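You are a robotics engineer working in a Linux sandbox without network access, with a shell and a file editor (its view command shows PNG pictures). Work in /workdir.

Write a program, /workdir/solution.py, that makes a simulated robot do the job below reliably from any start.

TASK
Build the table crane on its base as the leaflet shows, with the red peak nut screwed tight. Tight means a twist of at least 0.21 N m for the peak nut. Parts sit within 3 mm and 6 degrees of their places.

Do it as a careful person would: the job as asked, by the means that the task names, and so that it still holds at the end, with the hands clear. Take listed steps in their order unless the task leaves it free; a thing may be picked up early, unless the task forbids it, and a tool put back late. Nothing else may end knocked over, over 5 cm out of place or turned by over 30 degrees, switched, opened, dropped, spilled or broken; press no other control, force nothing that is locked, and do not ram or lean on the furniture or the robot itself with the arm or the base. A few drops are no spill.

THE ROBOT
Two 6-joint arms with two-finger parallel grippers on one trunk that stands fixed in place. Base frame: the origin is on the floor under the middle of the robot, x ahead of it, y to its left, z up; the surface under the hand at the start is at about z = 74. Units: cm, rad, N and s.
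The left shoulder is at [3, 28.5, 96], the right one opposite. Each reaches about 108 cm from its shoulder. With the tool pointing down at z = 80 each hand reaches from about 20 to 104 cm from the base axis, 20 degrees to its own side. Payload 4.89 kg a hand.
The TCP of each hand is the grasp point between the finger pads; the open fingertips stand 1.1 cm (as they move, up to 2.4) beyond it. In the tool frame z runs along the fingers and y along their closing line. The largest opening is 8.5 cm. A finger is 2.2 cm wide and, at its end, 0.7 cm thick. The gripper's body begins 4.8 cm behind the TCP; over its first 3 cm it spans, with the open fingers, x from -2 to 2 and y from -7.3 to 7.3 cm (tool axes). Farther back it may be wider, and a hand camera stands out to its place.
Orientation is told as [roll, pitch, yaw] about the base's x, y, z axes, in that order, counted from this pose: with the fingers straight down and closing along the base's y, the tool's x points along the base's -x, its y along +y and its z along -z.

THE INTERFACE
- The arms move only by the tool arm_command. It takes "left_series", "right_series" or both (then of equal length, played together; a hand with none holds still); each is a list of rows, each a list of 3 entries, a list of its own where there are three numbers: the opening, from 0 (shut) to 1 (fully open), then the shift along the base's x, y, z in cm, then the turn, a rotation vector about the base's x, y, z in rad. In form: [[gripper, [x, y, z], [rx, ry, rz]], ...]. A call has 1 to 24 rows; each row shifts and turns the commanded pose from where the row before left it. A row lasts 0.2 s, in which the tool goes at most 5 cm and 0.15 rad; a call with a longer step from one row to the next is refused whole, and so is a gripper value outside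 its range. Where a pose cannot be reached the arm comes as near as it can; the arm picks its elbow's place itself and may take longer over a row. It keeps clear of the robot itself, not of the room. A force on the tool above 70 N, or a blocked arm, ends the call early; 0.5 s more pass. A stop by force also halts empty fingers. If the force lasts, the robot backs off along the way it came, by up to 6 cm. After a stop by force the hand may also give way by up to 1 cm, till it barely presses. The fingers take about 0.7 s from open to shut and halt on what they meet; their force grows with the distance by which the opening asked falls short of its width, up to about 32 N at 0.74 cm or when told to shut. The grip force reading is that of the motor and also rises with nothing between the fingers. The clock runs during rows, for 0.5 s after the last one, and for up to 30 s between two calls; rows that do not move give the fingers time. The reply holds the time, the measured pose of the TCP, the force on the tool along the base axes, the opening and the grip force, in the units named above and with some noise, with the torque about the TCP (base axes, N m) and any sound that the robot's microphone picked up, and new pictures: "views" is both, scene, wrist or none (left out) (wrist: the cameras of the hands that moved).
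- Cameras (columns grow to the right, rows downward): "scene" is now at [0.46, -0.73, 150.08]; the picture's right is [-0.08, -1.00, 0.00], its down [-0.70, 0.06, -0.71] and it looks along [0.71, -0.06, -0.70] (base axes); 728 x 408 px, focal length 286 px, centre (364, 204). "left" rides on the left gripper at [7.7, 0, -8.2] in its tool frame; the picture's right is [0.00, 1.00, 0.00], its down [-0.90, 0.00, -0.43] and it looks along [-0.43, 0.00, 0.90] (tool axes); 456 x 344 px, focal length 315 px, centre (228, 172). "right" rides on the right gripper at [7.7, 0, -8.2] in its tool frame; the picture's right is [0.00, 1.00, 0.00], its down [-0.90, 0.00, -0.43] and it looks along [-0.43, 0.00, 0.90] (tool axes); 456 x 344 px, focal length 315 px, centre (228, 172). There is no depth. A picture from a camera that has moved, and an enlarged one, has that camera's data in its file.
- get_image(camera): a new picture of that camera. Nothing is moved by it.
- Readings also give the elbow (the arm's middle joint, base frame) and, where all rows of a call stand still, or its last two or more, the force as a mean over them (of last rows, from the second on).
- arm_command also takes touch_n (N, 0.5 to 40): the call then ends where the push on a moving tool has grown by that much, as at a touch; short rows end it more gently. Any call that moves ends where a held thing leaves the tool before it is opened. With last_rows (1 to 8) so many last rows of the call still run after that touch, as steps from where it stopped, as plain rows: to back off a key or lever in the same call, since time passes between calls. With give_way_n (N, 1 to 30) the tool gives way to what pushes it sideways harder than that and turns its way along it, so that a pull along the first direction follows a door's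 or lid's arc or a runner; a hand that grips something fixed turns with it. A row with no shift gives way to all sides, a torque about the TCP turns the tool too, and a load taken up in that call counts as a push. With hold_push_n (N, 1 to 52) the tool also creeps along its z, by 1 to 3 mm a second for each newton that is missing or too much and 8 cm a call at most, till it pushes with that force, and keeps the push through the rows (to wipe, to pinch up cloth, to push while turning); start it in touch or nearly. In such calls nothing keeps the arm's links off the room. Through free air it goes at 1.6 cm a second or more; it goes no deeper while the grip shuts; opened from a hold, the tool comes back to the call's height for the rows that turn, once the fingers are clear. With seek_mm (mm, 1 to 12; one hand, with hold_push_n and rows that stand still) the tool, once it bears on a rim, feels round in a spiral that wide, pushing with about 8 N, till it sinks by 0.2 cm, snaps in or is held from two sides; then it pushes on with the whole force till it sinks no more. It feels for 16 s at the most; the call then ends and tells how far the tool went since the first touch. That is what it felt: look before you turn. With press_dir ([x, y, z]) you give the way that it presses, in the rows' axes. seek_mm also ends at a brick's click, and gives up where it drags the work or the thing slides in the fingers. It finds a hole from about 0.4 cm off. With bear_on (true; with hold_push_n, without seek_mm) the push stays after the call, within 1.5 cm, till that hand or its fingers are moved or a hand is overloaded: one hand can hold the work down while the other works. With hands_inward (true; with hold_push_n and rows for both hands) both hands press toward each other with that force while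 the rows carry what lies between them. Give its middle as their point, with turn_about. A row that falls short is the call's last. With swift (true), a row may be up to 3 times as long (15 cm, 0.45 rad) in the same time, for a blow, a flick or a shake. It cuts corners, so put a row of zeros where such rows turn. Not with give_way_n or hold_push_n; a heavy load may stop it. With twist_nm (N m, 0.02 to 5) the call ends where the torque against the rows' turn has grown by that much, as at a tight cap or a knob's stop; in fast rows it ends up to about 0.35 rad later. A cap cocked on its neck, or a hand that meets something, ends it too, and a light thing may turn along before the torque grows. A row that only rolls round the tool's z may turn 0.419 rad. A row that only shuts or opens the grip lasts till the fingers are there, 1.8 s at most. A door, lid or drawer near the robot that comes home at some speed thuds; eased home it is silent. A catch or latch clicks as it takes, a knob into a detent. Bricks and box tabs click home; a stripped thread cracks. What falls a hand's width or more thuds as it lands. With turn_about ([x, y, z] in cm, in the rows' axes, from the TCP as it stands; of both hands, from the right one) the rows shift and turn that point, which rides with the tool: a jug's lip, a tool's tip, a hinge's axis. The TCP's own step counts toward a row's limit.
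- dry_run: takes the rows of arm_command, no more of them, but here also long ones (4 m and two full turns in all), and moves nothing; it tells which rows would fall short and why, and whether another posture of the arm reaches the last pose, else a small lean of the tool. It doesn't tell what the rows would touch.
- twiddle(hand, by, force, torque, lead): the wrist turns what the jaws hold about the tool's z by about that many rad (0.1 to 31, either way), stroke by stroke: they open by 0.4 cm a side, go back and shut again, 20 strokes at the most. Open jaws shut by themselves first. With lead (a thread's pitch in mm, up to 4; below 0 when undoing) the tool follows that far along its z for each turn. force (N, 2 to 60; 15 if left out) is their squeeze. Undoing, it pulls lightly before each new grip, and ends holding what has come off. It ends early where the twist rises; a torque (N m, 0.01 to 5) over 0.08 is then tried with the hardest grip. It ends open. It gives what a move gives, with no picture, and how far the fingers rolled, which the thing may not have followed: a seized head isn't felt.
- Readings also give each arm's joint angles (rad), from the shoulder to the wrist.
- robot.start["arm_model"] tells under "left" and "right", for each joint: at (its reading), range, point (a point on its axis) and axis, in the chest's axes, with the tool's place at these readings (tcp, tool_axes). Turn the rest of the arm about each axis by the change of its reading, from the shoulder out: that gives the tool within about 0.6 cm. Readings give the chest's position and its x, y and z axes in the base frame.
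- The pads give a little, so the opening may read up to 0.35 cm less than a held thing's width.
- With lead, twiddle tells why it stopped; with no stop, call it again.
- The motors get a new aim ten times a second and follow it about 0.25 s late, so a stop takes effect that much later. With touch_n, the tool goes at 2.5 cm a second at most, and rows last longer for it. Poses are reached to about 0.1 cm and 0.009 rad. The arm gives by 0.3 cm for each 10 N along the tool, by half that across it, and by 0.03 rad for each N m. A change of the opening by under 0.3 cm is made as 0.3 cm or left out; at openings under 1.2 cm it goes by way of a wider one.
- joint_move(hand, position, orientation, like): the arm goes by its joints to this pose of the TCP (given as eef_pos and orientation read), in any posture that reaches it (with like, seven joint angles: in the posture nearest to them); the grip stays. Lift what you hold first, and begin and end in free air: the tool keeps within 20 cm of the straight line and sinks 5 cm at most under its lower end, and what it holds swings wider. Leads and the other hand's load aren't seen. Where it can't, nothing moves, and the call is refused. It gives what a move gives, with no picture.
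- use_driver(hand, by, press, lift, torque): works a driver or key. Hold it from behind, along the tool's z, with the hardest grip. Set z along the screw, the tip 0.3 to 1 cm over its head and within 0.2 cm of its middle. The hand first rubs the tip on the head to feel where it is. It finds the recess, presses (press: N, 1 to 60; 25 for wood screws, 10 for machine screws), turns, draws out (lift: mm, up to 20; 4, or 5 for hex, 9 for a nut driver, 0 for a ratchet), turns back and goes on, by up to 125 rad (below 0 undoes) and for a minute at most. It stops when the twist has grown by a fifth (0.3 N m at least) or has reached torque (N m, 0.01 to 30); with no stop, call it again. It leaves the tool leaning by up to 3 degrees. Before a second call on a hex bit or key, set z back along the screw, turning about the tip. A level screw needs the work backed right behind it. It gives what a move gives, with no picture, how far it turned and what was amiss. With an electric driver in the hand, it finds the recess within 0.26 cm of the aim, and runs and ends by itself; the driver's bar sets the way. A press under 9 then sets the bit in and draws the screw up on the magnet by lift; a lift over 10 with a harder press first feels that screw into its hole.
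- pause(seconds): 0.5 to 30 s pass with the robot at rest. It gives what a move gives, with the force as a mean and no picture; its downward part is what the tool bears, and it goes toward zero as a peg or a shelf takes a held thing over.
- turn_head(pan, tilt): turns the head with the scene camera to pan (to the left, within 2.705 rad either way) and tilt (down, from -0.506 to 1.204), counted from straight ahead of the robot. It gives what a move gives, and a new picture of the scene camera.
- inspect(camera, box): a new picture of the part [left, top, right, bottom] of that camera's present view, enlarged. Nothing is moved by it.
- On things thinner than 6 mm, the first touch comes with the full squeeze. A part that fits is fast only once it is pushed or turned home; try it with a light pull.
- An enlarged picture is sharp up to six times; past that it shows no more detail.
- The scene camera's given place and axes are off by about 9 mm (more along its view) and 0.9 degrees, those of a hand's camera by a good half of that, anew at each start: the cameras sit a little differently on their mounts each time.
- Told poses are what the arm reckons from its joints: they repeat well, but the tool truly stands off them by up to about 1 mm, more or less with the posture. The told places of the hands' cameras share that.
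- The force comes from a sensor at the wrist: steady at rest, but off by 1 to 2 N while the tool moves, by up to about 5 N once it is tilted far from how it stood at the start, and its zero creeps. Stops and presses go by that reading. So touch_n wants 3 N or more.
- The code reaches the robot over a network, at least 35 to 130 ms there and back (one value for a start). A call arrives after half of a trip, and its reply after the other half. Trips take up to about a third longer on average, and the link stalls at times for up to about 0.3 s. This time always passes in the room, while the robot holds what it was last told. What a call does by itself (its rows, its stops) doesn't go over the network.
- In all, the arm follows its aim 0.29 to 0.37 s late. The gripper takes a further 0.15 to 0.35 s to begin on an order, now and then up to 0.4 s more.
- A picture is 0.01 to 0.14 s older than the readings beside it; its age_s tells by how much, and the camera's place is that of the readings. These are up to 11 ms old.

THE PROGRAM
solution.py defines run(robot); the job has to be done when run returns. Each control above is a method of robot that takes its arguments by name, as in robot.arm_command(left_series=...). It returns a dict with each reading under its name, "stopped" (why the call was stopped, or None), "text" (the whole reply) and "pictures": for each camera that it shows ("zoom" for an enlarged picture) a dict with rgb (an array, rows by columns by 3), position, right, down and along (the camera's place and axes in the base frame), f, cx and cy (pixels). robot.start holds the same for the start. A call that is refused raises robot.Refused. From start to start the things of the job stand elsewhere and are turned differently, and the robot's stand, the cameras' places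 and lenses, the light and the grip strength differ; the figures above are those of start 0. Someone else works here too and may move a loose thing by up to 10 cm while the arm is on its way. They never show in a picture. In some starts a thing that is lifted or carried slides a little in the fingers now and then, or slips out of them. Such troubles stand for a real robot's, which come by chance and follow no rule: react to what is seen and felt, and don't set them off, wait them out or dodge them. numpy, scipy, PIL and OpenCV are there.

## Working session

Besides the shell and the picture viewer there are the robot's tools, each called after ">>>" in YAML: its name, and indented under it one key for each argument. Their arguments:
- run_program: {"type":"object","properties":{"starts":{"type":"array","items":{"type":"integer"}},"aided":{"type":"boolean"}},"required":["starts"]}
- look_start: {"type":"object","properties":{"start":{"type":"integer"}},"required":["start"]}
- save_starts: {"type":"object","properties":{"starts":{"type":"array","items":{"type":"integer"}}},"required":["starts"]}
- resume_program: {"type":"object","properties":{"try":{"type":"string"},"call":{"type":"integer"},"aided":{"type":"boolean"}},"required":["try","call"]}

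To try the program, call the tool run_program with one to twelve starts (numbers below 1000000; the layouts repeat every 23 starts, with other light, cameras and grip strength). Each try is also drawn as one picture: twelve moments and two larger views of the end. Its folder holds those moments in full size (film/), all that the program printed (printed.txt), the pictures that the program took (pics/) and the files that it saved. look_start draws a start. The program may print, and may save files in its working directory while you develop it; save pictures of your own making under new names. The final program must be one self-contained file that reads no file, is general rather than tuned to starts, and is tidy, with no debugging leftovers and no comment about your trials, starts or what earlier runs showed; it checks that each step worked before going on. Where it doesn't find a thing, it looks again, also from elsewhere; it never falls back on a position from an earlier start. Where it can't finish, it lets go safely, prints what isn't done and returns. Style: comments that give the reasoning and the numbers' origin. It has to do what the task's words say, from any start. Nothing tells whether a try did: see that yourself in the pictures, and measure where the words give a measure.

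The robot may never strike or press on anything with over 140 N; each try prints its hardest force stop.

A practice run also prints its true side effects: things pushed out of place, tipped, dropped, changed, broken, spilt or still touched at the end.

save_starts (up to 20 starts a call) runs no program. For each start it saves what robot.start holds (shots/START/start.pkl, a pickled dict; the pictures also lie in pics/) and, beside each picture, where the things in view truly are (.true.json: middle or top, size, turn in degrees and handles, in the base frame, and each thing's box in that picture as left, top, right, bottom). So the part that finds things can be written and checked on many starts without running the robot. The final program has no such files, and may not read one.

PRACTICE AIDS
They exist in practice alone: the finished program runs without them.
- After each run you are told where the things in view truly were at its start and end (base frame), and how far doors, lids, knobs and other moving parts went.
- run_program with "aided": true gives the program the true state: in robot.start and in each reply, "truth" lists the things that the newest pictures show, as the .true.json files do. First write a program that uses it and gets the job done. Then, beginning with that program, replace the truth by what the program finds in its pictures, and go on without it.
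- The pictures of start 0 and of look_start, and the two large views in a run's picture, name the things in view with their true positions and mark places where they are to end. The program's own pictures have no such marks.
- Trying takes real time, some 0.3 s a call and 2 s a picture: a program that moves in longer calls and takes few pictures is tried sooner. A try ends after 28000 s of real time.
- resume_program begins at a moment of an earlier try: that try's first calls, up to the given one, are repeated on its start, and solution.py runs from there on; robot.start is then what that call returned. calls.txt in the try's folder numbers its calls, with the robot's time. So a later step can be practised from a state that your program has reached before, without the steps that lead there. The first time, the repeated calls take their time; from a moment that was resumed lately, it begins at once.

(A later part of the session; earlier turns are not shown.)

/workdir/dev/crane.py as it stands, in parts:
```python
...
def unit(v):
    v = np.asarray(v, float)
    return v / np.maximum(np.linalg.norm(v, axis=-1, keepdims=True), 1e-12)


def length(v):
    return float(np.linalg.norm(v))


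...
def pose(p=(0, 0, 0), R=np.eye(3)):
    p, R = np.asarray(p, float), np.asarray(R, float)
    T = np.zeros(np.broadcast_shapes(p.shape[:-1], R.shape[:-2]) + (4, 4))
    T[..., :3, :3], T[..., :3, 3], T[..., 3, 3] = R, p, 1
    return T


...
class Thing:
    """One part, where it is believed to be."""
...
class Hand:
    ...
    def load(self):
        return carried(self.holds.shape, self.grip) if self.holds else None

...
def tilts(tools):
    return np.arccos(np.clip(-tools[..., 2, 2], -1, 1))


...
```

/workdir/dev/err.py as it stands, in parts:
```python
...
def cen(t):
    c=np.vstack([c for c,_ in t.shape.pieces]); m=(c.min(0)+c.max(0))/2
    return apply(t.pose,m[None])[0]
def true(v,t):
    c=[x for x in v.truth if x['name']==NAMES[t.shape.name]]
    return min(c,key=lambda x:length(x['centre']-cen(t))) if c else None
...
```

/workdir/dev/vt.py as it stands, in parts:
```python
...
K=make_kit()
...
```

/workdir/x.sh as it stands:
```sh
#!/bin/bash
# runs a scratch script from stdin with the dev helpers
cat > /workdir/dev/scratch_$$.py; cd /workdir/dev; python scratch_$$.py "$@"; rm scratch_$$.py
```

```bash
cd /workdir; cut -c1-150 runs/018_start6/notes.txt; cat /tmp/t8.txt /tmp/m2.txt; cd dev; python err.py 018_start6 hook cab winch counterweight
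```

```text
217     0    1 move left winch True 0.13 0.00 0.00 
219   628    8 refit winch 0.87 [0.11 0.00]
220   632   13 at pick None [-0.02 -0.01 0.03]
221   633   15 gap 2.62 2.60
223   638   25 built jib 0.81 0.30 [-0.02 0.06 -0.00] [0.07 0.12 0.05]
223   638   26 in hand winch 0.81 [0.00 0.00 0.01] [0.08 -0.02 0.04] 2.59
225   639   30 built jib 0.77 0.60 [-0.00 -0.01 -0.02] [-0.07 0.04 -0.07]
225   639   30 in hand winch 0.84 [0.00 -0.01 0.00] [0.06 0.00 0.05] 2.59
226   641   33 above [0.01 -0.02 1.53]
228   644   42 gauge 0.69 0.69 [-0.02 -0.02 -0.02]
228   644   42 ease 0.45 None [0.02 -0.09 0.46] [0.10 0.40 -0.10]
230   646   52 gauge 0.69 0.68 [0.00 -0.03 -0.03]
230   646   52 ease 0.15 None [0.01 0.01 0.12] [0.50 0.20 -0.30]
235   653   63 built jib 0.80 0.97 [0.03 0.03 0.03] [0.00 -0.10 -0.05]
235   653   64 rival 0.79 0.59 26.17
235   653   64 seated winch 0.79 1.64 [-0.02 -0.02 -0.02] [-0.05 -0.46 0.90]
235   653   64 move right cab True 0.18 0.00 0.00 
238   660   72 refit cab 0.90 [0.04 0.01]
239   664   76 at pick None [0.04 -0.04 0.04]
240   665   77 gap 3.01 3.00
243   672   90 built deck 0.81 0.28 [-0.01 -0.01 -0.01] [0.13 0.11 -1.04]
243   672   90 in hand cab 0.85 [0.00 0.02 -0.02] [-0.13 0.05 0.13] 3.01
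245   674   93 built deck 0.83 0.51 [0.01 -0.02 0.01] [-0.00 0.03 0.02]
245   674   94 in hand cab 0.85 [0.00 -0.00 -0.01] [-0.11 0.01 0.10] 3.01
246   676   96 above [-0.03 -0.02 1.68]
248   678  105 gauge 0.59 0.56 [-0.00 0.01 -0.01]
248   678  105 ease 0.65 None [-0.02 -0.02 0.69] [0.70 1.30 0.50]
250   681  118 gauge 0.59 0.55 [0.01 0.04 -0.03]
250   681  118 ease 0.15 None [-0.05 0.09 0.15] [0.30 -0.10 0.50]
255   687  131 built deck 0.87 0.63 [0.04 0.01 -0.00] [-0.23 -0.06 -0.32]
255   687  131 rival 0.89 0.89 0.55
255   687  131 seated cab 0.89 2.00 [0.05 -0.07 -0.01] [-0.16 -0.46 0.55]
255   687  132 move right hook True 1.59 60.00 20.16 
258   698  146 refit hook 0.95 [0.17 0.02]
259   702  150 at pick None [0.03 0.06 0.01]
260   703  152 gap 2.34 2.40
263   711  167 built jib 0.94 0.42 [-0.04 -0.11 0.01] [-0.15 0.44 -0.25]
263   711  167 in hand hook 0.86 [0.01 0.03 0.01] [-0.14 -0.03 0.27] 2.34
265   712  171 built jib 0.95 0.88 [-0.02 -0.03 -0.01] [-0.14 0.03 0.06]
265   712  171 in hand hook 0.87 [0.00 -0.02 0.00] [-0.08 -0.02 0.15] 2.34
266   714  173 above [0.03 0.01 5.72]
268   719  182 gauge 0.87 0.89 [-0.03 0.02 0.01]
268   719  182 ease 3.30 None [0.03 -0.02 3.43] [-1.60 1.20 1.40]
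271   726  201 gauge 0.87 0.86 [0.01 -0.03 -0.92]
271   726  201 ease 0.05 None [-0.01 0.02 0.01] [-2.70 1.60 1.10]
273   732  231 gauge 0.87 0.91 [-0.04 -0.07 -0.91]
273   732  231 spiral None [0.02 0.03 0.01]
277   738  250 built jib 0.94 0.41 [-0.08 0.08 -0.01] [0.04 -0.06 -0.60]
277   738  251 in hand hook 0.86 [-0.00 0.00 -0.00] [0.01 -0.03 -0.01] 2.34
279   740  254 built jib 0.95 0.87 [0.01 -0.01 -0.01] [-0.18 -0.05 -0.01]
279   740  254 in hand hook 0.86 [0.00 -0.01 0.00] [-0.04 -0.02 0.06] 2.34
280   742  257 above [-0.01 -0.05 5.72]
282   746  269 gauge 0.86 0.81 [0.08 0.03 -0.48]
282   746  269 ease 3.30 None [-0.04 -0.00 3.22] [-2.30 1.20 0.90]
286   752  283 built jib 0.94 0.41 [-0.01 0.03 -0.01] [0.12 -0.03 -0.10]
286   752  284 in hand hook 0.86 [0.00 -0.00 0.00] [-0.02 -0.04 0.04] 2.34
288   754  288 built jib 0.94 0.83 [-0.04 -0.01 -0.01] [-0.04 0.04 0.00]
288   754  288 in hand hook 0.86 [-0.00 0.00 -0.00] [0.02 -0.01 -0.03] 2.34
289   756  290 above [-0.01 -0.02 5.64]
291   760  298 gauge 0.83 0.85 [-0.06 0.01 -0.00]
291   760  298 ease 3.30 None [0.00 -0.02 3.29] [-2.00 1.40 1.20]
293   767  313 gauge 0.83 0.84 [0.06 0.04 -0.70]
293   767  313 ease 0.05 None [-0.05 -0.03 0.10] [-2.00 1.60 1.10]
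295   773  338 gauge 0.83 0.93 [-0.07 0.04 0.06]
295   773  338 spiral None [-0.01 -0.03 0.13]
300   780  348 built jib 0.80 1.16 [0.04 -0.00 -0.03] [0.39 -0.14 -0.10]
300   780  348 rival 0.94 0.95 1.34
300   780  348 seated hook 0.94 1.20 [-0.05 -0.00 0.00] [-0.62 0.58 -0.60]
300   780  349 move left counterweight True 0.29 0.00 0.00 
303   788  360 refit counterweight 0.85 [0.14 0.02]
304   792  364 at pick None [0.01 0.11 0.05]
305   793  367 gap 2.80 2.80
307   798  374 built jib 0.69 0.30 [0.03 0.06 -0.01] [0.17 0.25 0.71]
307   798  375 in hand counterweight 0.76 [0.00 0.00 0.03] [-0.06 -0.10 0.07] 2.80
309   799  378 built jib 0.69 0.57 [-0.01 0.00 -0.02] [0.01 0.01 -0.04]
309   799  378 in hand counterweight 0.76 [0.00 -0.02 0.01] [-0.00 -0.11 0.02] 2.80
310   801  380 above [-0.03 0.02 1.51]
312   804  386 gauge 0.67 0.64 [-0.04 0.00 -0.00]
312   804  386 ease 0.45 None [-0.01 0.04 0.44] [0.30 -0.30 0.50]
314   806  391 gauge 0.67 0.66 [-0.00 0.01 0.01]
314   806  391 ease 0.15 None [0.02 0.05 0.12] [0.30 0.10 0.10]
319   814  401 built jib 0.71 0.78 [0.01 0.00 0.06] [-0.49 -0.21 -0.06]
319   814  402 rival 0.84 0.85 2.75
319   814  402 seated counterweight 0.84 1.40 [-0.07 -0.02 -0.06] [0.37 0.83 0.45]
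319   814  403 move left counterweight True 0.75 0.00 0.00 
321   819  409 refit counterweight 0.87 [0.10 0.02]
322   822  413 at pick None [-0.02 -0.07 0.03]
323   824  416 gap 2.80 2.80
325   828  428 built jib 0.68 0.37 [-0.01 0.02 0.01] [1.49 -0.03 -0.29]
325   828  428 in hand counterweight 0.80 [0.00 -0.00 0.04] [0.10 -0.08 -0.10] 2.80
327   830  433 built jib 0.65 0.56 [-0.00 0.01 -0.02] [0.50 -0.04 0.06]
327   830  434 in hand counterweight 0.59 [-0.00 0.02 0.02] [0.04 0.01 -0.04] 2.80
328   832  436 above [0.01 0.03 1.48]
330   834  445 gauge 0.78 0.79 [0.01 0.01 -0.00]
330   834  445 ease 0.45 None [0.00 0.05 0.50] [0.30 0.70 0.00]
332   837  458 gauge 0.78 0.78 [-0.00 -0.03 -0.06]
332   837  458 ease 0.15 None [0.01 -0.03 0.14] [0.80 0.40 0.60]
337   845  473 built jib 0.66 0.61 [0.01 -0.01 0.03] [-1.73 0.25 0.06]
337   845  473 rival 0.84 0.86 5.82
337   845  473 seated counterweight 0.84 1.03 [-0.00 0.07 -0.08] [0.36 0.49 -0.78]
341   850  481 built base 0.80 0.71 [-0.03 -0.03 0.00] [0.01 0.00 0.20]
341   850  481 built slab 0.87 1.54 [-0.01 0.01 -0.00] [0.04 0.01 0.01]
341   850  481 built slab 0.86 0.55 [-0.02 -0.00 -0.00] [-0.01 0.01 -0.13]
341   850  481 built mast 0.96 0.29 [-0.01 -0.01 -0.00] [-0.01 0.01 0.33]
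341   850  481 built mast 0.86 0.26 [0.02 0.06 -0.00] [0.02 -0.01 -0.45]
341   850  481 built mast 0.92 0.17 [-0.06 0.04 -0.00] [-0.02 0.05 0.52]
341   850  481 built deck 0.72 0.48 [-0.21 0.11 0.01] [-0.02 0.10 0.20]
341   850  481 built jib 0.70 0.88 [-0.01 -0.02 -0.01] [0.10 -0.31 -0.31]
341   850  482 built nut 0.81 2.00 [-0.02 -0.01 -0.02] [0.01 -0.13 0.47]
341   850  482 built winch 0.69 1.42 [0.01 -0.05 -0.01] [-0.15 -0.12 -1.31]
341   850  482 built cab 0.91 2.00 [-0.19 0.14 0.02] [-0.00 -0.19 -0.31]
341   850  482 built hook 0.81 0.24 [0.01 0.02 0.02] [-0.07 0.08 0.29]
341   850  482 built counterweight 0.95 1.20 [0.07 -0.04 -0.01] [-0.36 0.15 0.32]
341   850  482 built counterweight 0.96 0.91 [0.06 -0.06 -0.00] [-0.10 0.32 1.23]
341   850  482 twist -0.81 [-0.13 0.01 20.10] [0.13 0.04 -0.81]
341   850  482 !! The crane is built and its nut is tight.
0 n=18 23s max 6: Lslab Lslab Lslab Lslab Lmast Rmast Rmast Rdeck Rjib(1.4 p40 t40) *Rnut(4.7 p100 t0)[ 81 -24]>[ 72 -28] *Rnut(1.8 p40 t60)[ 72 -28]>[ 72 -28] Rnut Rwinc Rcab Lhook(2.2 p30 t50) Lcoun *Lcoun[67  9]>[66 20] Rcoun
1 n=18 26s max 7: Rslab Rslab Rslab Lslab *Rhook(1.5 p80 t0)[ 87 -23]>[64 14] Rmast Rmast Rmast Rdeck Rjib(1.6 p20 t21 r5) *Rnut(1.9 p40 t60)[ 77 -30]>[ 72 -30] Rnut Lwinc Rcab Lhook(1.5 p40 t40) Lcoun(1.2 p30 t30) *Lcoun[89  6]>[66  6] Rcoun
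2 n=19 23s max 5: Rslab Rslab Lslab Lslab Rmast Rmast Rmast Rdeck *Rjib[93 -6]>[62 36] Ljib *Rnut(1.9 p40 t60)[ 66 -36]>[ 66 -36] Rnut Rwinc Rcab *Rhook(1.5 p80 t0)[ 92 -39]>[ 74 -44] Rhook(1.4 p40 t40) Lcoun *Lcoun(1.3 p30 t30)[100  16]>[68 24] Rcoun
3 n=18 28s max 6: *Rbase[83 -4]>[81 -4] Rslab Lslab Rslab Lslab Rmast Rmast Rmast Rdeck Ljib(2.1 p40 t40 r4) *Rnut(1.8 p40 t60)[ 66 -37]>[ 66 -36] Rnut Lwinc Rcab Lhook(1.3 p40 t40) Lcoun *Lcoun(1.6 p30 t30)[83 13]>[66 12] Rcoun
4 n=17 18s max 4: Rslab Lslab Lslab Lslab *Rjib(1.6 p40 t40)[95  2]>[68 40] Lmast Lmast Rmast Rdeck Ljib *Rnut(2.6 p60 t40)[ 85 -39]>[ 74 -42] Rnut Rwinc Rcab Rhook(1.4 p30 t50) Rcoun Rcoun
5 n=18 20s max 5: Lslab Lslab Rslab Lslab Rmast Rmast Rmast Rdeck Ljib *Lnut(4.8 p100 t0)[81  1]>[78 16] *Lnut(1.8 p40 t60)[78 16]>[78 16] Lnut Lwinc Rcab *Rhook(1.4 p80 t0)[ 85 -19]>[ 68 -28] Rhook(1.4 p30 t50) Lcoun Lcoun
6 n=18 26s max 7: Lslab Lslab Lslab Lslab Lmast Rmast Rmast Rdeck Ljib *Rnut(5.0 p100 t0)[86  3]>[ 62 -14] *Rnut(1.8 p40 t60)[ 62 -14]>[ 62 -14] Rnut Lwinc Rcab *Rhook(1.7 p100 t20)[ 75 -13]>[ 68 -22] Rhook(1.4 p30 t50) Rcoun Lcoun
7 n=17 17s max 5: Rslab Lslab Rslab Lslab Rmast Rmast Rmast Rdeck Rjib *Lnut(1.9 p40 t60)[ 68 -20]>[ 66 -26] Rnut Lwinc Rcab Lhook(1.4 p40 t40) Lcoun *Lcoun[94 16]>[74 22] Rcoun
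8 n=19 41s max 21: *Lbase[81  4]>[78  8] Rslab Lslab Lslab Lslab Rmast Rmast Rmast Ldeck Ljib *Rnut(4.7 p100 t0)[ 90 -13]>[ 68 -12] *Rnut(1.8 p40 t60)[ 68 -12]>[ 68 -12] Lnut Lwinc Rcab *Rhook(1.8 p90 t10)[ 95 -29]>[ 74 -34] Lhook(1.6 p40 t40) Lcoun Rcoun(2.0 p50 t50)
9 n=19 23s max 5: Lslab Rslab Lslab Rslab Rmast Rmast Rmast Rdeck *Ljib(1.4 p40 t40)[96  2]>[86 44] Ljib *Rnut(2.6 p60 t40)[ 99 -19]>[ 74 -38] Rnut Lwinc Lcab *Rhook(1.5 p80 t0)[ 73 -14]>[ 68 -20] Rhook(1.4 p30 t50) Lcoun *Lcoun[72 20]>[74 30] Lcoun
018_start6
228 winch tilt 1 true-believed [0.03 0.   0.03] 1 jib [ 0.05  0.03 -0.01] 0 deck [ 0.01  0.03 -0.05] 0
230 winch tilt 0 true-believed [0.04 0.02 0.07] 0 jib [ 0.06  0.13 -0.01] 0 deck [ 0.01  0.03 -0.05] 0
248 cab tilt 0 true-believed [ 0.01 -0.04  0.02] 0 jib [-0.06 -0.02 -0.04] 0 deck [ 0.01 -0.   -0.05] 0
250 cab tilt 0 true-believed [ 0.02 -0.01 -0.04] 0 jib [-0.15  0.08 -0.04] 0 deck [ 0.01 -0.   -0.05] 0
268 hook tilt 60 true-believed [0.2  0.01 0.06] 1 jib [ 0.02  0.01 -0.01] 0 deck [ 0.02  0.01 -0.05] 0
271 hook tilt 60 true-believed [ 0.21 -0.03  0.06] 0 jib [-0.08 -0.08 -0.11] 4 deck [ 0.02 -0.09  0.15] 4
273 hook tilt 60 true-believed [ 0.18 -0.04  0.06] 0 jib [ 0.02 -0.09 -0.11] 4 deck [ 0.12 -0.09  0.15] 4
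282 hook tilt 60 true-believed [ 0.14 -0.01  0.04] 1 jib [-0.06 -0.04 -0.1 ] 2 deck [ 0.13 -0.09  0.05] 2
291 hook tilt 60 true-believed [ 0.15  0.01 -0.01] 1 jib [-0.   -0.03  0.02] 0 deck [ 0.13 -0.09 -0.05] 0
293 hook tilt 60 true-believed [ 0.2   0.01 -0.02] 1 jib [-0.1  -0.02 -0.08] 3 deck [ 0.13 -0.09  0.15] 3
295 hook tilt 60 true-believed [0.15 0.01 0.05] 1 jib [-0.   -0.03  0.02] 0 deck [ 0.13 -0.09 -0.05] 0
312 counterweight tilt 0 true-believed [ 0.01 -0.02  0.06] 0 jib [0.06 0.06 0.08] 0 deck [ 0.12 -0.09 -0.05] 0
314 counterweight tilt 0 true-believed [-0.02 -0.03  0.08] 0 jib [0.06 0.06 0.08] 0 deck [ 0.12 -0.09 -0.05] 0
330 counterweight tilt 0 true-believed [-0.01 -0.06  0.09] 0 jib [0.05 0.05 0.02] 0 deck [ 0.12 -0.09 -0.05] 0
332 counterweight tilt 0 true-believed [-0.01  0.    0.05] 1 jib [0.05 0.05 0.02] 0 deck [ 0.13 -0.09 -0.05] 0cat: /tmp/m2.txt: No such file or directory
```

```bash
cd /workdir && cat /tmp/t8.txt | tail -12 | cut -c1-330; ./x.sh <<'EOF'
from err import *
h=K['hook']; print('model rest centre z',74+cen(Thing(h,h.rests[0]))[2], 'nut',74+cen(Thing(K['nut'],K['nut'].rests[0]))[2])
for run in('017_start1/','017_start4','017_start10','017_start6','018_start6'):
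    V=load(run); print(run); k=0
    for n,v in V.items():
        t=[t for t in v.things if t.shape.name=='hook']
        if not t or not v.truth: continue
        t=t[0]; x=true(v,t)
        if x is None: continue
        y=v.tool[:3,1]; A=np.array([unit(np.cross(y,UP)),y,UP])
        if v.tag=='take' and length(v.tool[:3,3]-t.middle)<12 or v.held is t and k<4:
            k+=v.held is t
            print(n,v.tag,v.hand.side,'tilt %.0f'%(tilts(v.tool)/DEG),'zdir',(A@v.tool[:3,2]).round(2),'axis',(A@t.pose[:3,2]).round(2),'err',(A@(x['centre']-cen(t))).round(2),x['tilt'],'table %.2f'%v.table,'centre',x['centre'])
EOF
```

```text
0 n=18 23s max 6: Lslab Lslab Lslab Lslab Lmast Rmast Rmast Rdeck Rjib(1.4 p40 t40) *Rnut(4.7 p100 t0)[ 81 -24]>[ 72 -28] *Rnut(1.8 p40 t60)[ 72 -28]>[ 72 -28] Rnut Rwinc Rcab Lhook(2.2 p30 t50) Lcoun *Lcoun[67  9]>[66 20] Rcoun
1 n=18 26s max 7: Rslab Rslab Rslab Lslab *Rhook(1.5 p80 t0)[ 87 -23]>[64 14] Rmast Rmast Rmast Rdeck Rjib(1.6 p20 t21 r5) *Rnut(1.9 p40 t60)[ 77 -30]>[ 72 -30] Rnut Lwinc Rcab Lhook(1.5 p40 t40) Lcoun(1.2 p30 t30) *Lcoun[89  6]>[66  6] Rcoun
2 n=19 23s max 5: Rslab Rslab Lslab Lslab Rmast Rmast Rmast Rdeck *Rjib[93 -6]>[62 36] Ljib *Rnut(1.9 p40 t60)[ 66 -36]>[ 66 -36] Rnut Rwinc Rcab *Rhook(1.5 p80 t0)[ 92 -39]>[ 74 -44] Rhook(1.4 p40 t40) Lcoun *Lcoun(1.3 p30 t30)[100  16]>[68 24] Rcoun
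3 n=18 28s max 6: *Rbase[83 -4]>[81 -4] Rslab Lslab Rslab Lslab Rmast Rmast Rmast Rdeck Ljib(2.1 p40 t40 r4) *Rnut(1.8 p40 t60)[ 66 -37]>[ 66 -36] Rnut Lwinc Rcab Lhook(1.3 p40 t40) Lcoun *Lcoun(1.6 p30 t30)[83 13]>[66 12] Rcoun
4 n=17 18s max 4: Rslab Lslab Lslab Lslab *Rjib(1.6 p40 t40)[95  2]>[68 40] Lmast Lmast Rmast Rdeck Ljib *Rnut(2.6 p60 t40)[ 85 -39]>[ 74 -42] Rnut Rwinc Rcab Rhook(1.4 p30 t50) Rcoun Rcoun
5 n=18 20s max 5: Lslab Lslab Rslab Lslab Rmast Rmast Rmast Rdeck Ljib *Lnut(4.8 p100 t0)[81  1]>[78 16] *Lnut(1.8 p40 t60)[78 16]>[78 16] Lnut Lwinc Rcab *Rhook(1.4 p80 t0)[ 85 -19]>[ 68 -28] Rhook(1.4 p30 t50) Lcoun Lcoun
6 n=18 26s max 7: Lslab Lslab Lslab Lslab Lmast Rmast Rmast Rdeck Ljib *Rnut(5.0 p100 t0)[86  3]>[ 62 -14] *Rnut(1.8 p40 t60)[ 62 -14]>[ 62 -14] Rnut Lwinc Rcab *Rhook(1.7 p100 t20)[ 75 -13]>[ 68 -22] Rhook(1.4 p30 t50) Rcoun Lcoun
7 n=17 17s max 5: Rslab Lslab Rslab Lslab Rmast Rmast Rmast Rdeck Rjib *Lnut(1.9 p40 t60)[ 68 -20]>[ 66 -26] Rnut Lwinc Rcab Lhook(1.4 p40 t40) Lcoun *Lcoun[94 16]>[74 22] Rcoun
8 n=19 41s max 21: *Lbase[81  4]>[78  8] Rslab Lslab Lslab Lslab Rmast Rmast Rmast Ldeck Ljib *Rnut(4.7 p100 t0)[ 90 -13]>[ 68 -12] *Rnut(1.8 p40 t60)[ 68 -12]>[ 68 -12] Lnut Lwinc Rcab *Rhook(1.8 p90 t10)[ 95 -29]>[ 74 -34] Lhook(1.6 p40 t40) Lcoun Rcoun(2.0 p50 t50)
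9 n=19 23s max 5: Lslab Rslab Lslab Rslab Rmast Rmast Rmast Rdeck *Ljib(1.4 p40 t40)[96  2]>[86 44] Ljib *Rnut(2.6 p60 t40)[ 99 -19]>[ 74 -38] Rnut Lwinc Lcab *Rhook(1.5 p80 t0)[ 73 -14]>[ 68 -20] Rhook(1.4 p30 t50) Lcoun *Lcoun[72 20]>[74 30] Lcoun
model rest centre z 75.05245375270317 nut 75.26417521640485
017_start1/
103 take right tilt 0 zdir [-0.01  0.   -1.  ] axis [-0.98 -0.    0.18] err [ 0.12 -0.02 -0.2 ] 80 table 74.02 centre [88.7, -23.9, 74.9]
107 put_down right tilt 0 zdir [-0. -0. -1.] axis [-0.98 -0.    0.18] err [ 0.01  0.05 -0.19] 80 table 74.02 centre [67.9, 10.5, 77.3]
296 take right tilt 50 zdir [-0.76  0.   -0.65] axis [0.98 0.   0.18] err [-0.08 -0.05 -0.09] 80 table 74.02 centre [67.9, 10.4, 74.9]
301 put_in right tilt 30 zdir [ 0.5   0.   -0.86] axis [-0. -0.  1.] err [ 0.04  0.06 -0.03] 1 table 74.02 centre [85.8, -23.8, 100.0]
303 put_in right tilt 30 zdir [ 0.5   0.   -0.87] axis [0. 0. 1.] err [ 0.02  0.03 -0.  ] 1 table 74.02 centre [85.9, -23.9, 99.0]
306 ease_in right tilt 30 zdir [ 0.5   0.   -0.87] axis [-0.  0.  1.] err [ 0.   -0.03 -0.01] 0 table 74.02 centre [85.7, -23.8, 96.7]
017_start4
107 take left tilt 0 zdir [-0.  0. -1.] axis [ 0.27 -0.94  0.19] err [-0.04 -0.05 -0.2 ] 80 table 74.00 centre [67.6, -20.7, 74.9]
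270 take right tilt 39 zdir [-0.63 -0.   -0.78] axis [ 0.98 -0.    0.19] err [-0.35 -0.14 -0.15] 80 table 74.00 centre [67.6, -20.7, 74.9]
275 put_in right tilt 40 zdir [ 0.64  0.   -0.77] axis [ 0. -0.  1.] err [ 0.25 -0.03 -0.01] 0 table 74.00 centre [92.8, -14.9, 100.1]
277 put_in right tilt 40 zdir [ 0.64  0.   -0.77] axis [0. 0. 1.] err [ 0.23  0.02 -0.06] 1 table 74.00 centre [92.8, -14.8, 99.0]
280 ease_in right tilt 40 zdir [ 0.65 -0.   -0.76] axis [-0.01 -0.    1.  ] err [ 0.21  0.02 -0.05] 0 table 74.00 centre [92.9, -14.8, 96.5]
282 ease_in right tilt 40 zdir [ 0.64 -0.   -0.77] axis [ 0. -0.  1.] err [ 0.29 -0.02 -0.05] 0 table 74.00 centre [92.9, -14.9, 93.7]
017_start10
189 take right tilt 25 zdir [ 0.42  0.   -0.91] axis [ 0.15 -0.97  0.18] err [ 0.01  0.15 -0.14] 80 table 74.06 centre [87.3, -10.0, 74.9]
326 take right tilt 40 zdir [ 0.64  0.   -0.77] axis [ 0.75 -0.62  0.18] err [-0.09  0.11 -0.14] 80 table 74.06 centre [87.3, -10.0, 74.9]
436 take right tilt 30 zdir [-0.5  -0.   -0.87] axis [0.98 0.   0.18] err [-0.15  0.03 -0.14] 80 table 74.06 centre [87.3, -10.0, 74.9]
441 put_in right tilt 50 zdir [ 0.77 -0.   -0.64] axis [-0.  0.  1.] err [ 0.29  0.02 -0.17] 3 table 74.06 centre [69.0, 8.5, 100.1]
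443 put_in right tilt 49 zdir [ 0.75  0.   -0.66] axis [ 0.   -0.01  1.  ] err [-0.24 -0.   -0.02] 1 table 74.06 centre [68.5, 8.5, 99.0]
446 ease_in right tilt 49 zdir [ 0.75 -0.   -0.66] axis [ 0.   -0.01  1.  ] err [-0.12  0.01  0.08] 1 table 74.06 centre [68.6, 8.6, 96.8]
448 ease_in right tilt 49 zdir [ 0.75 -0.   -0.66] axis [ 0.   -0.01  1.  ] err [-0.18 -0.06  0.06] 1 table 74.06 centre [68.6, 8.4, 93.8]
017_start6
252 take right tilt 19 zdir [-0.33  0.   -0.95] axis [0.98 0.01 0.19] err [-0.06  0.07 -0.14] 80 table 74.01 centre [76.3, -15.0, 74.9]
257 put_in right tilt 60 zdir [ 0.86 -0.   -0.5 ] axis [0.01 0.   1.  ] err [ 0.13 -0.05 -0.02] 2 table 74.01 centre [56.0, 3.6, 100.0]
259 put_in right tilt 60 zdir [ 0.87 -0.   -0.5 ] axis [-0.  0.  1.] err [0.1  0.01 0.03] 2 table 74.01 centre [56.0, 3.7, 99.1]
262 ease_in right tilt 60 zdir [ 0.87  0.   -0.5 ] axis [-0.  0.  1.] err [ 0.16 -0.04  0.02] 2 table 74.01 centre [56.0, 3.7, 96.7]
264 ease_in right tilt 60 zdir [ 0.87  0.   -0.5 ] axis [-0.  0.  1.] err [ 0.11 -0.02 -0.06] 2 table 74.01 centre [55.9, 3.7, 93.7]
331 take right tilt 49 zdir [-0.76  0.   -0.65] axis [0.98 0.   0.19] err [ 0.09 -0.04 -0.1 ] 80 table 74.01 centre [65.3, -18.1, 74.9]
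018_start6
258 take right tilt 20 zdir [-0.34  0.   -0.94] axis [0.99 0.01 0.17] err [-0.05  0.07 -0.16] 80 table 74.01 centre [76.3, -15.0, 74.9]
263 put_in right tilt 60 zdir [ 0.86 -0.   -0.5 ] axis [ 0. -0.  1.] err [ 0.19 -0.01 -0.  ] 1 table 74.01 centre [55.9, 3.6, 100.2]
265 put_in right tilt 60 zdir [ 0.87 -0.   -0.49] axis [-0.01 -0.01  1.  ] err [ 0.22 -0.06  0.03] 0 table 74.01 centre [56.1, 3.7, 99.0]
268 ease_in right tilt 60 zdir [ 0.86 -0.   -0.5 ] axis [ 0.   -0.01  1.  ] err [0.2  0.01 0.06] 1 table 74.01 centre [56.1, 3.8, 96.8]
271 ease_in right tilt 60 zdir [ 0.87 -0.   -0.5 ] axis [-0.   -0.01  1.  ] err [ 0.21 -0.03  0.06] 0 table 74.01 centre [56.1, 3.8, 93.4]
```

```bash
pgrep -af 't8.py|mock.py'; cat /tmp/t8.txt | tail -20; cat /tmp/m2.txt | tail; cd /workdir; wc -l src/*.py; ls
```

```text
7536 sh -c python mock.py 4 0 0 0 > /tmp/m1.txt 2>&1; python t8.py 0 1 2 3 4 5 6 7 8 9 10 11 12 13 14 15 16 17 18 19 > /tmp/t8.txt 2>&1; python mock.py 10 4 .15 .01 > /tmp/m2.txt 2>&1
0 n=18 23s max 6: Lslab Lslab Lslab Lslab Lmast Rmast Rmast Rdeck Rjib(1.4 p40 t40) *Rnut(4.7 p100 t0)[ 81 -24]>[ 72 -28] *Rnut(1.8 p40 t60)[ 72 -28]>[ 72 -28] Rnut Rwinc Rcab Lhook(2.2 p30 t50) Lcoun *Lcoun[67  9]>[66 20] Rcoun
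1 n=18 26s max 7: Rslab Rslab Rslab Lslab *Rhook(1.5 p80 t0)[ 87 -23]>[64 14] Rmast Rmast Rmast Rdeck Rjib(1.6 p20 t21 r5) *Rnut(1.9 p40 t60)[ 77 -30]>[ 72 -30] Rnut Lwinc Rcab Lhook(1.5 p40 t40) Lcoun(1.2 p30 t30) *Lcoun[89  6]>[66  6] Rcoun
2 n=19 23s max 5: Rslab Rslab Lslab Lslab Rmast Rmast Rmast Rdeck *Rjib[93 -6]>[62 36] Ljib *Rnut(1.9 p40 t60)[ 66 -36]>[ 66 -36] Rnut Rwinc Rcab *Rhook(1.5 p80 t0)[ 92 -39]>[ 74 -44] Rhook(1.4 p40 t40) Lcoun *Lcoun(1.3 p30 t30)[100  16]>[68 24] Rcoun
3 n=18 28s max 6: *Rbase[83 -4]>[81 -4] Rslab Lslab Rslab Lslab Rmast Rmast Rmast Rdeck Ljib(2.1 p40 t40 r4) *Rnut(1.8 p40 t60)[ 66 -37]>[ 66 -36] Rnut Lwinc Rcab Lhook(1.3 p40 t40) Lcoun *Lcoun(1.6 p30 t30)[83 13]>[66 12] Rcoun
4 n=17 18s max 4: Rslab Lslab Lslab Lslab *Rjib(1.6 p40 t40)[95  2]>[68 40] Lmast Lmast Rmast Rdeck Ljib *Rnut(2.6 p60 t40)[ 85 -39]>[ 74 -42] Rnut Rwinc Rcab Rhook(1.4 p30 t50) Rcoun Rcoun
5 n=18 20s max 5: Lslab Lslab Rslab Lslab Rmast Rmast Rmast Rdeck Ljib *Lnut(4.8 p100 t0)[81  1]>[78 16] *Lnut(1.8 p40 t60)[78 16]>[78 16] Lnut Lwinc Rcab *Rhook(1.4 p80 t0)[ 85 -19]>[ 68 -28] Rhook(1.4 p30 t50) Lcoun Lcoun
6 n=18 26s max 7: Lslab Lslab Lslab Lslab Lmast Rmast Rmast Rdeck Ljib *Rnut(5.0 p100 t0)[86  3]>[ 62 -14] *Rnut(1.8 p40 t60)[ 62 -14]>[ 62 -14] Rnut Lwinc Rcab *Rhook(1.7 p100 t20)[ 75 -13]>[ 68 -22] Rhook(1.4 p30 t50) Rcoun Lcoun
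7 n=17 17s max 5: Rslab Lslab Rslab Lslab Rmast Rmast Rmast Rdeck Rjib *Lnut(1.9 p40 t60)[ 68 -20]>[ 66 -26] Rnut Lwinc Rcab Lhook(1.4 p40 t40) Lcoun *Lcoun[94 16]>[74 22] Rcoun
8 n=19 41s max 21: *Lbase[81  4]>[78  8] Rslab Lslab Lslab Lslab Rmast Rmast Rmast Ldeck Ljib *Rnut(4.7 p100 t0)[ 90 -13]>[ 68 -12] *Rnut(1.8 p40 t60)[ 68 -12]>[ 68 -12] Lnut Lwinc Rcab *Rhook(1.8 p90 t10)[ 95 -29]>[ 74 -34] Lhook(1.6 p40 t40) Lcoun Rcoun(2.0 p50 t50)
9 n=19 23s max 5: Lslab Rslab Lslab Rslab Rmast Rmast Rmast Rdeck *Ljib(1.4 p40 t40)[96  2]>[86 44] Ljib *Rnut(2.6 p60 t40)[ 99 -19]>[ 74 -38] Rnut Lwinc Lcab *Rhook(1.5 p80 t0)[ 73 -14]>[ 68 -20] Rhook(1.4 p30 t50) Lcoun *Lcoun[72 20]>[74 30] Lcoun
   121 src/a_head.py
   222 src/b_kit.py
   146 src/c_body.py
   180 src/d_world.py
    97 src/e_hand.py
   481 src/f_plan.py
   233 src/g_view.py
   301 src/h_search.py
   426 src/i_watch.py
   424 src/j_build.py
  2631 total
build.sh
dev
pics
runs
shots
solution.py
src
src_017
start0
tr.py
x.shcat: /tmp/m2.txt: No such file or directory
```

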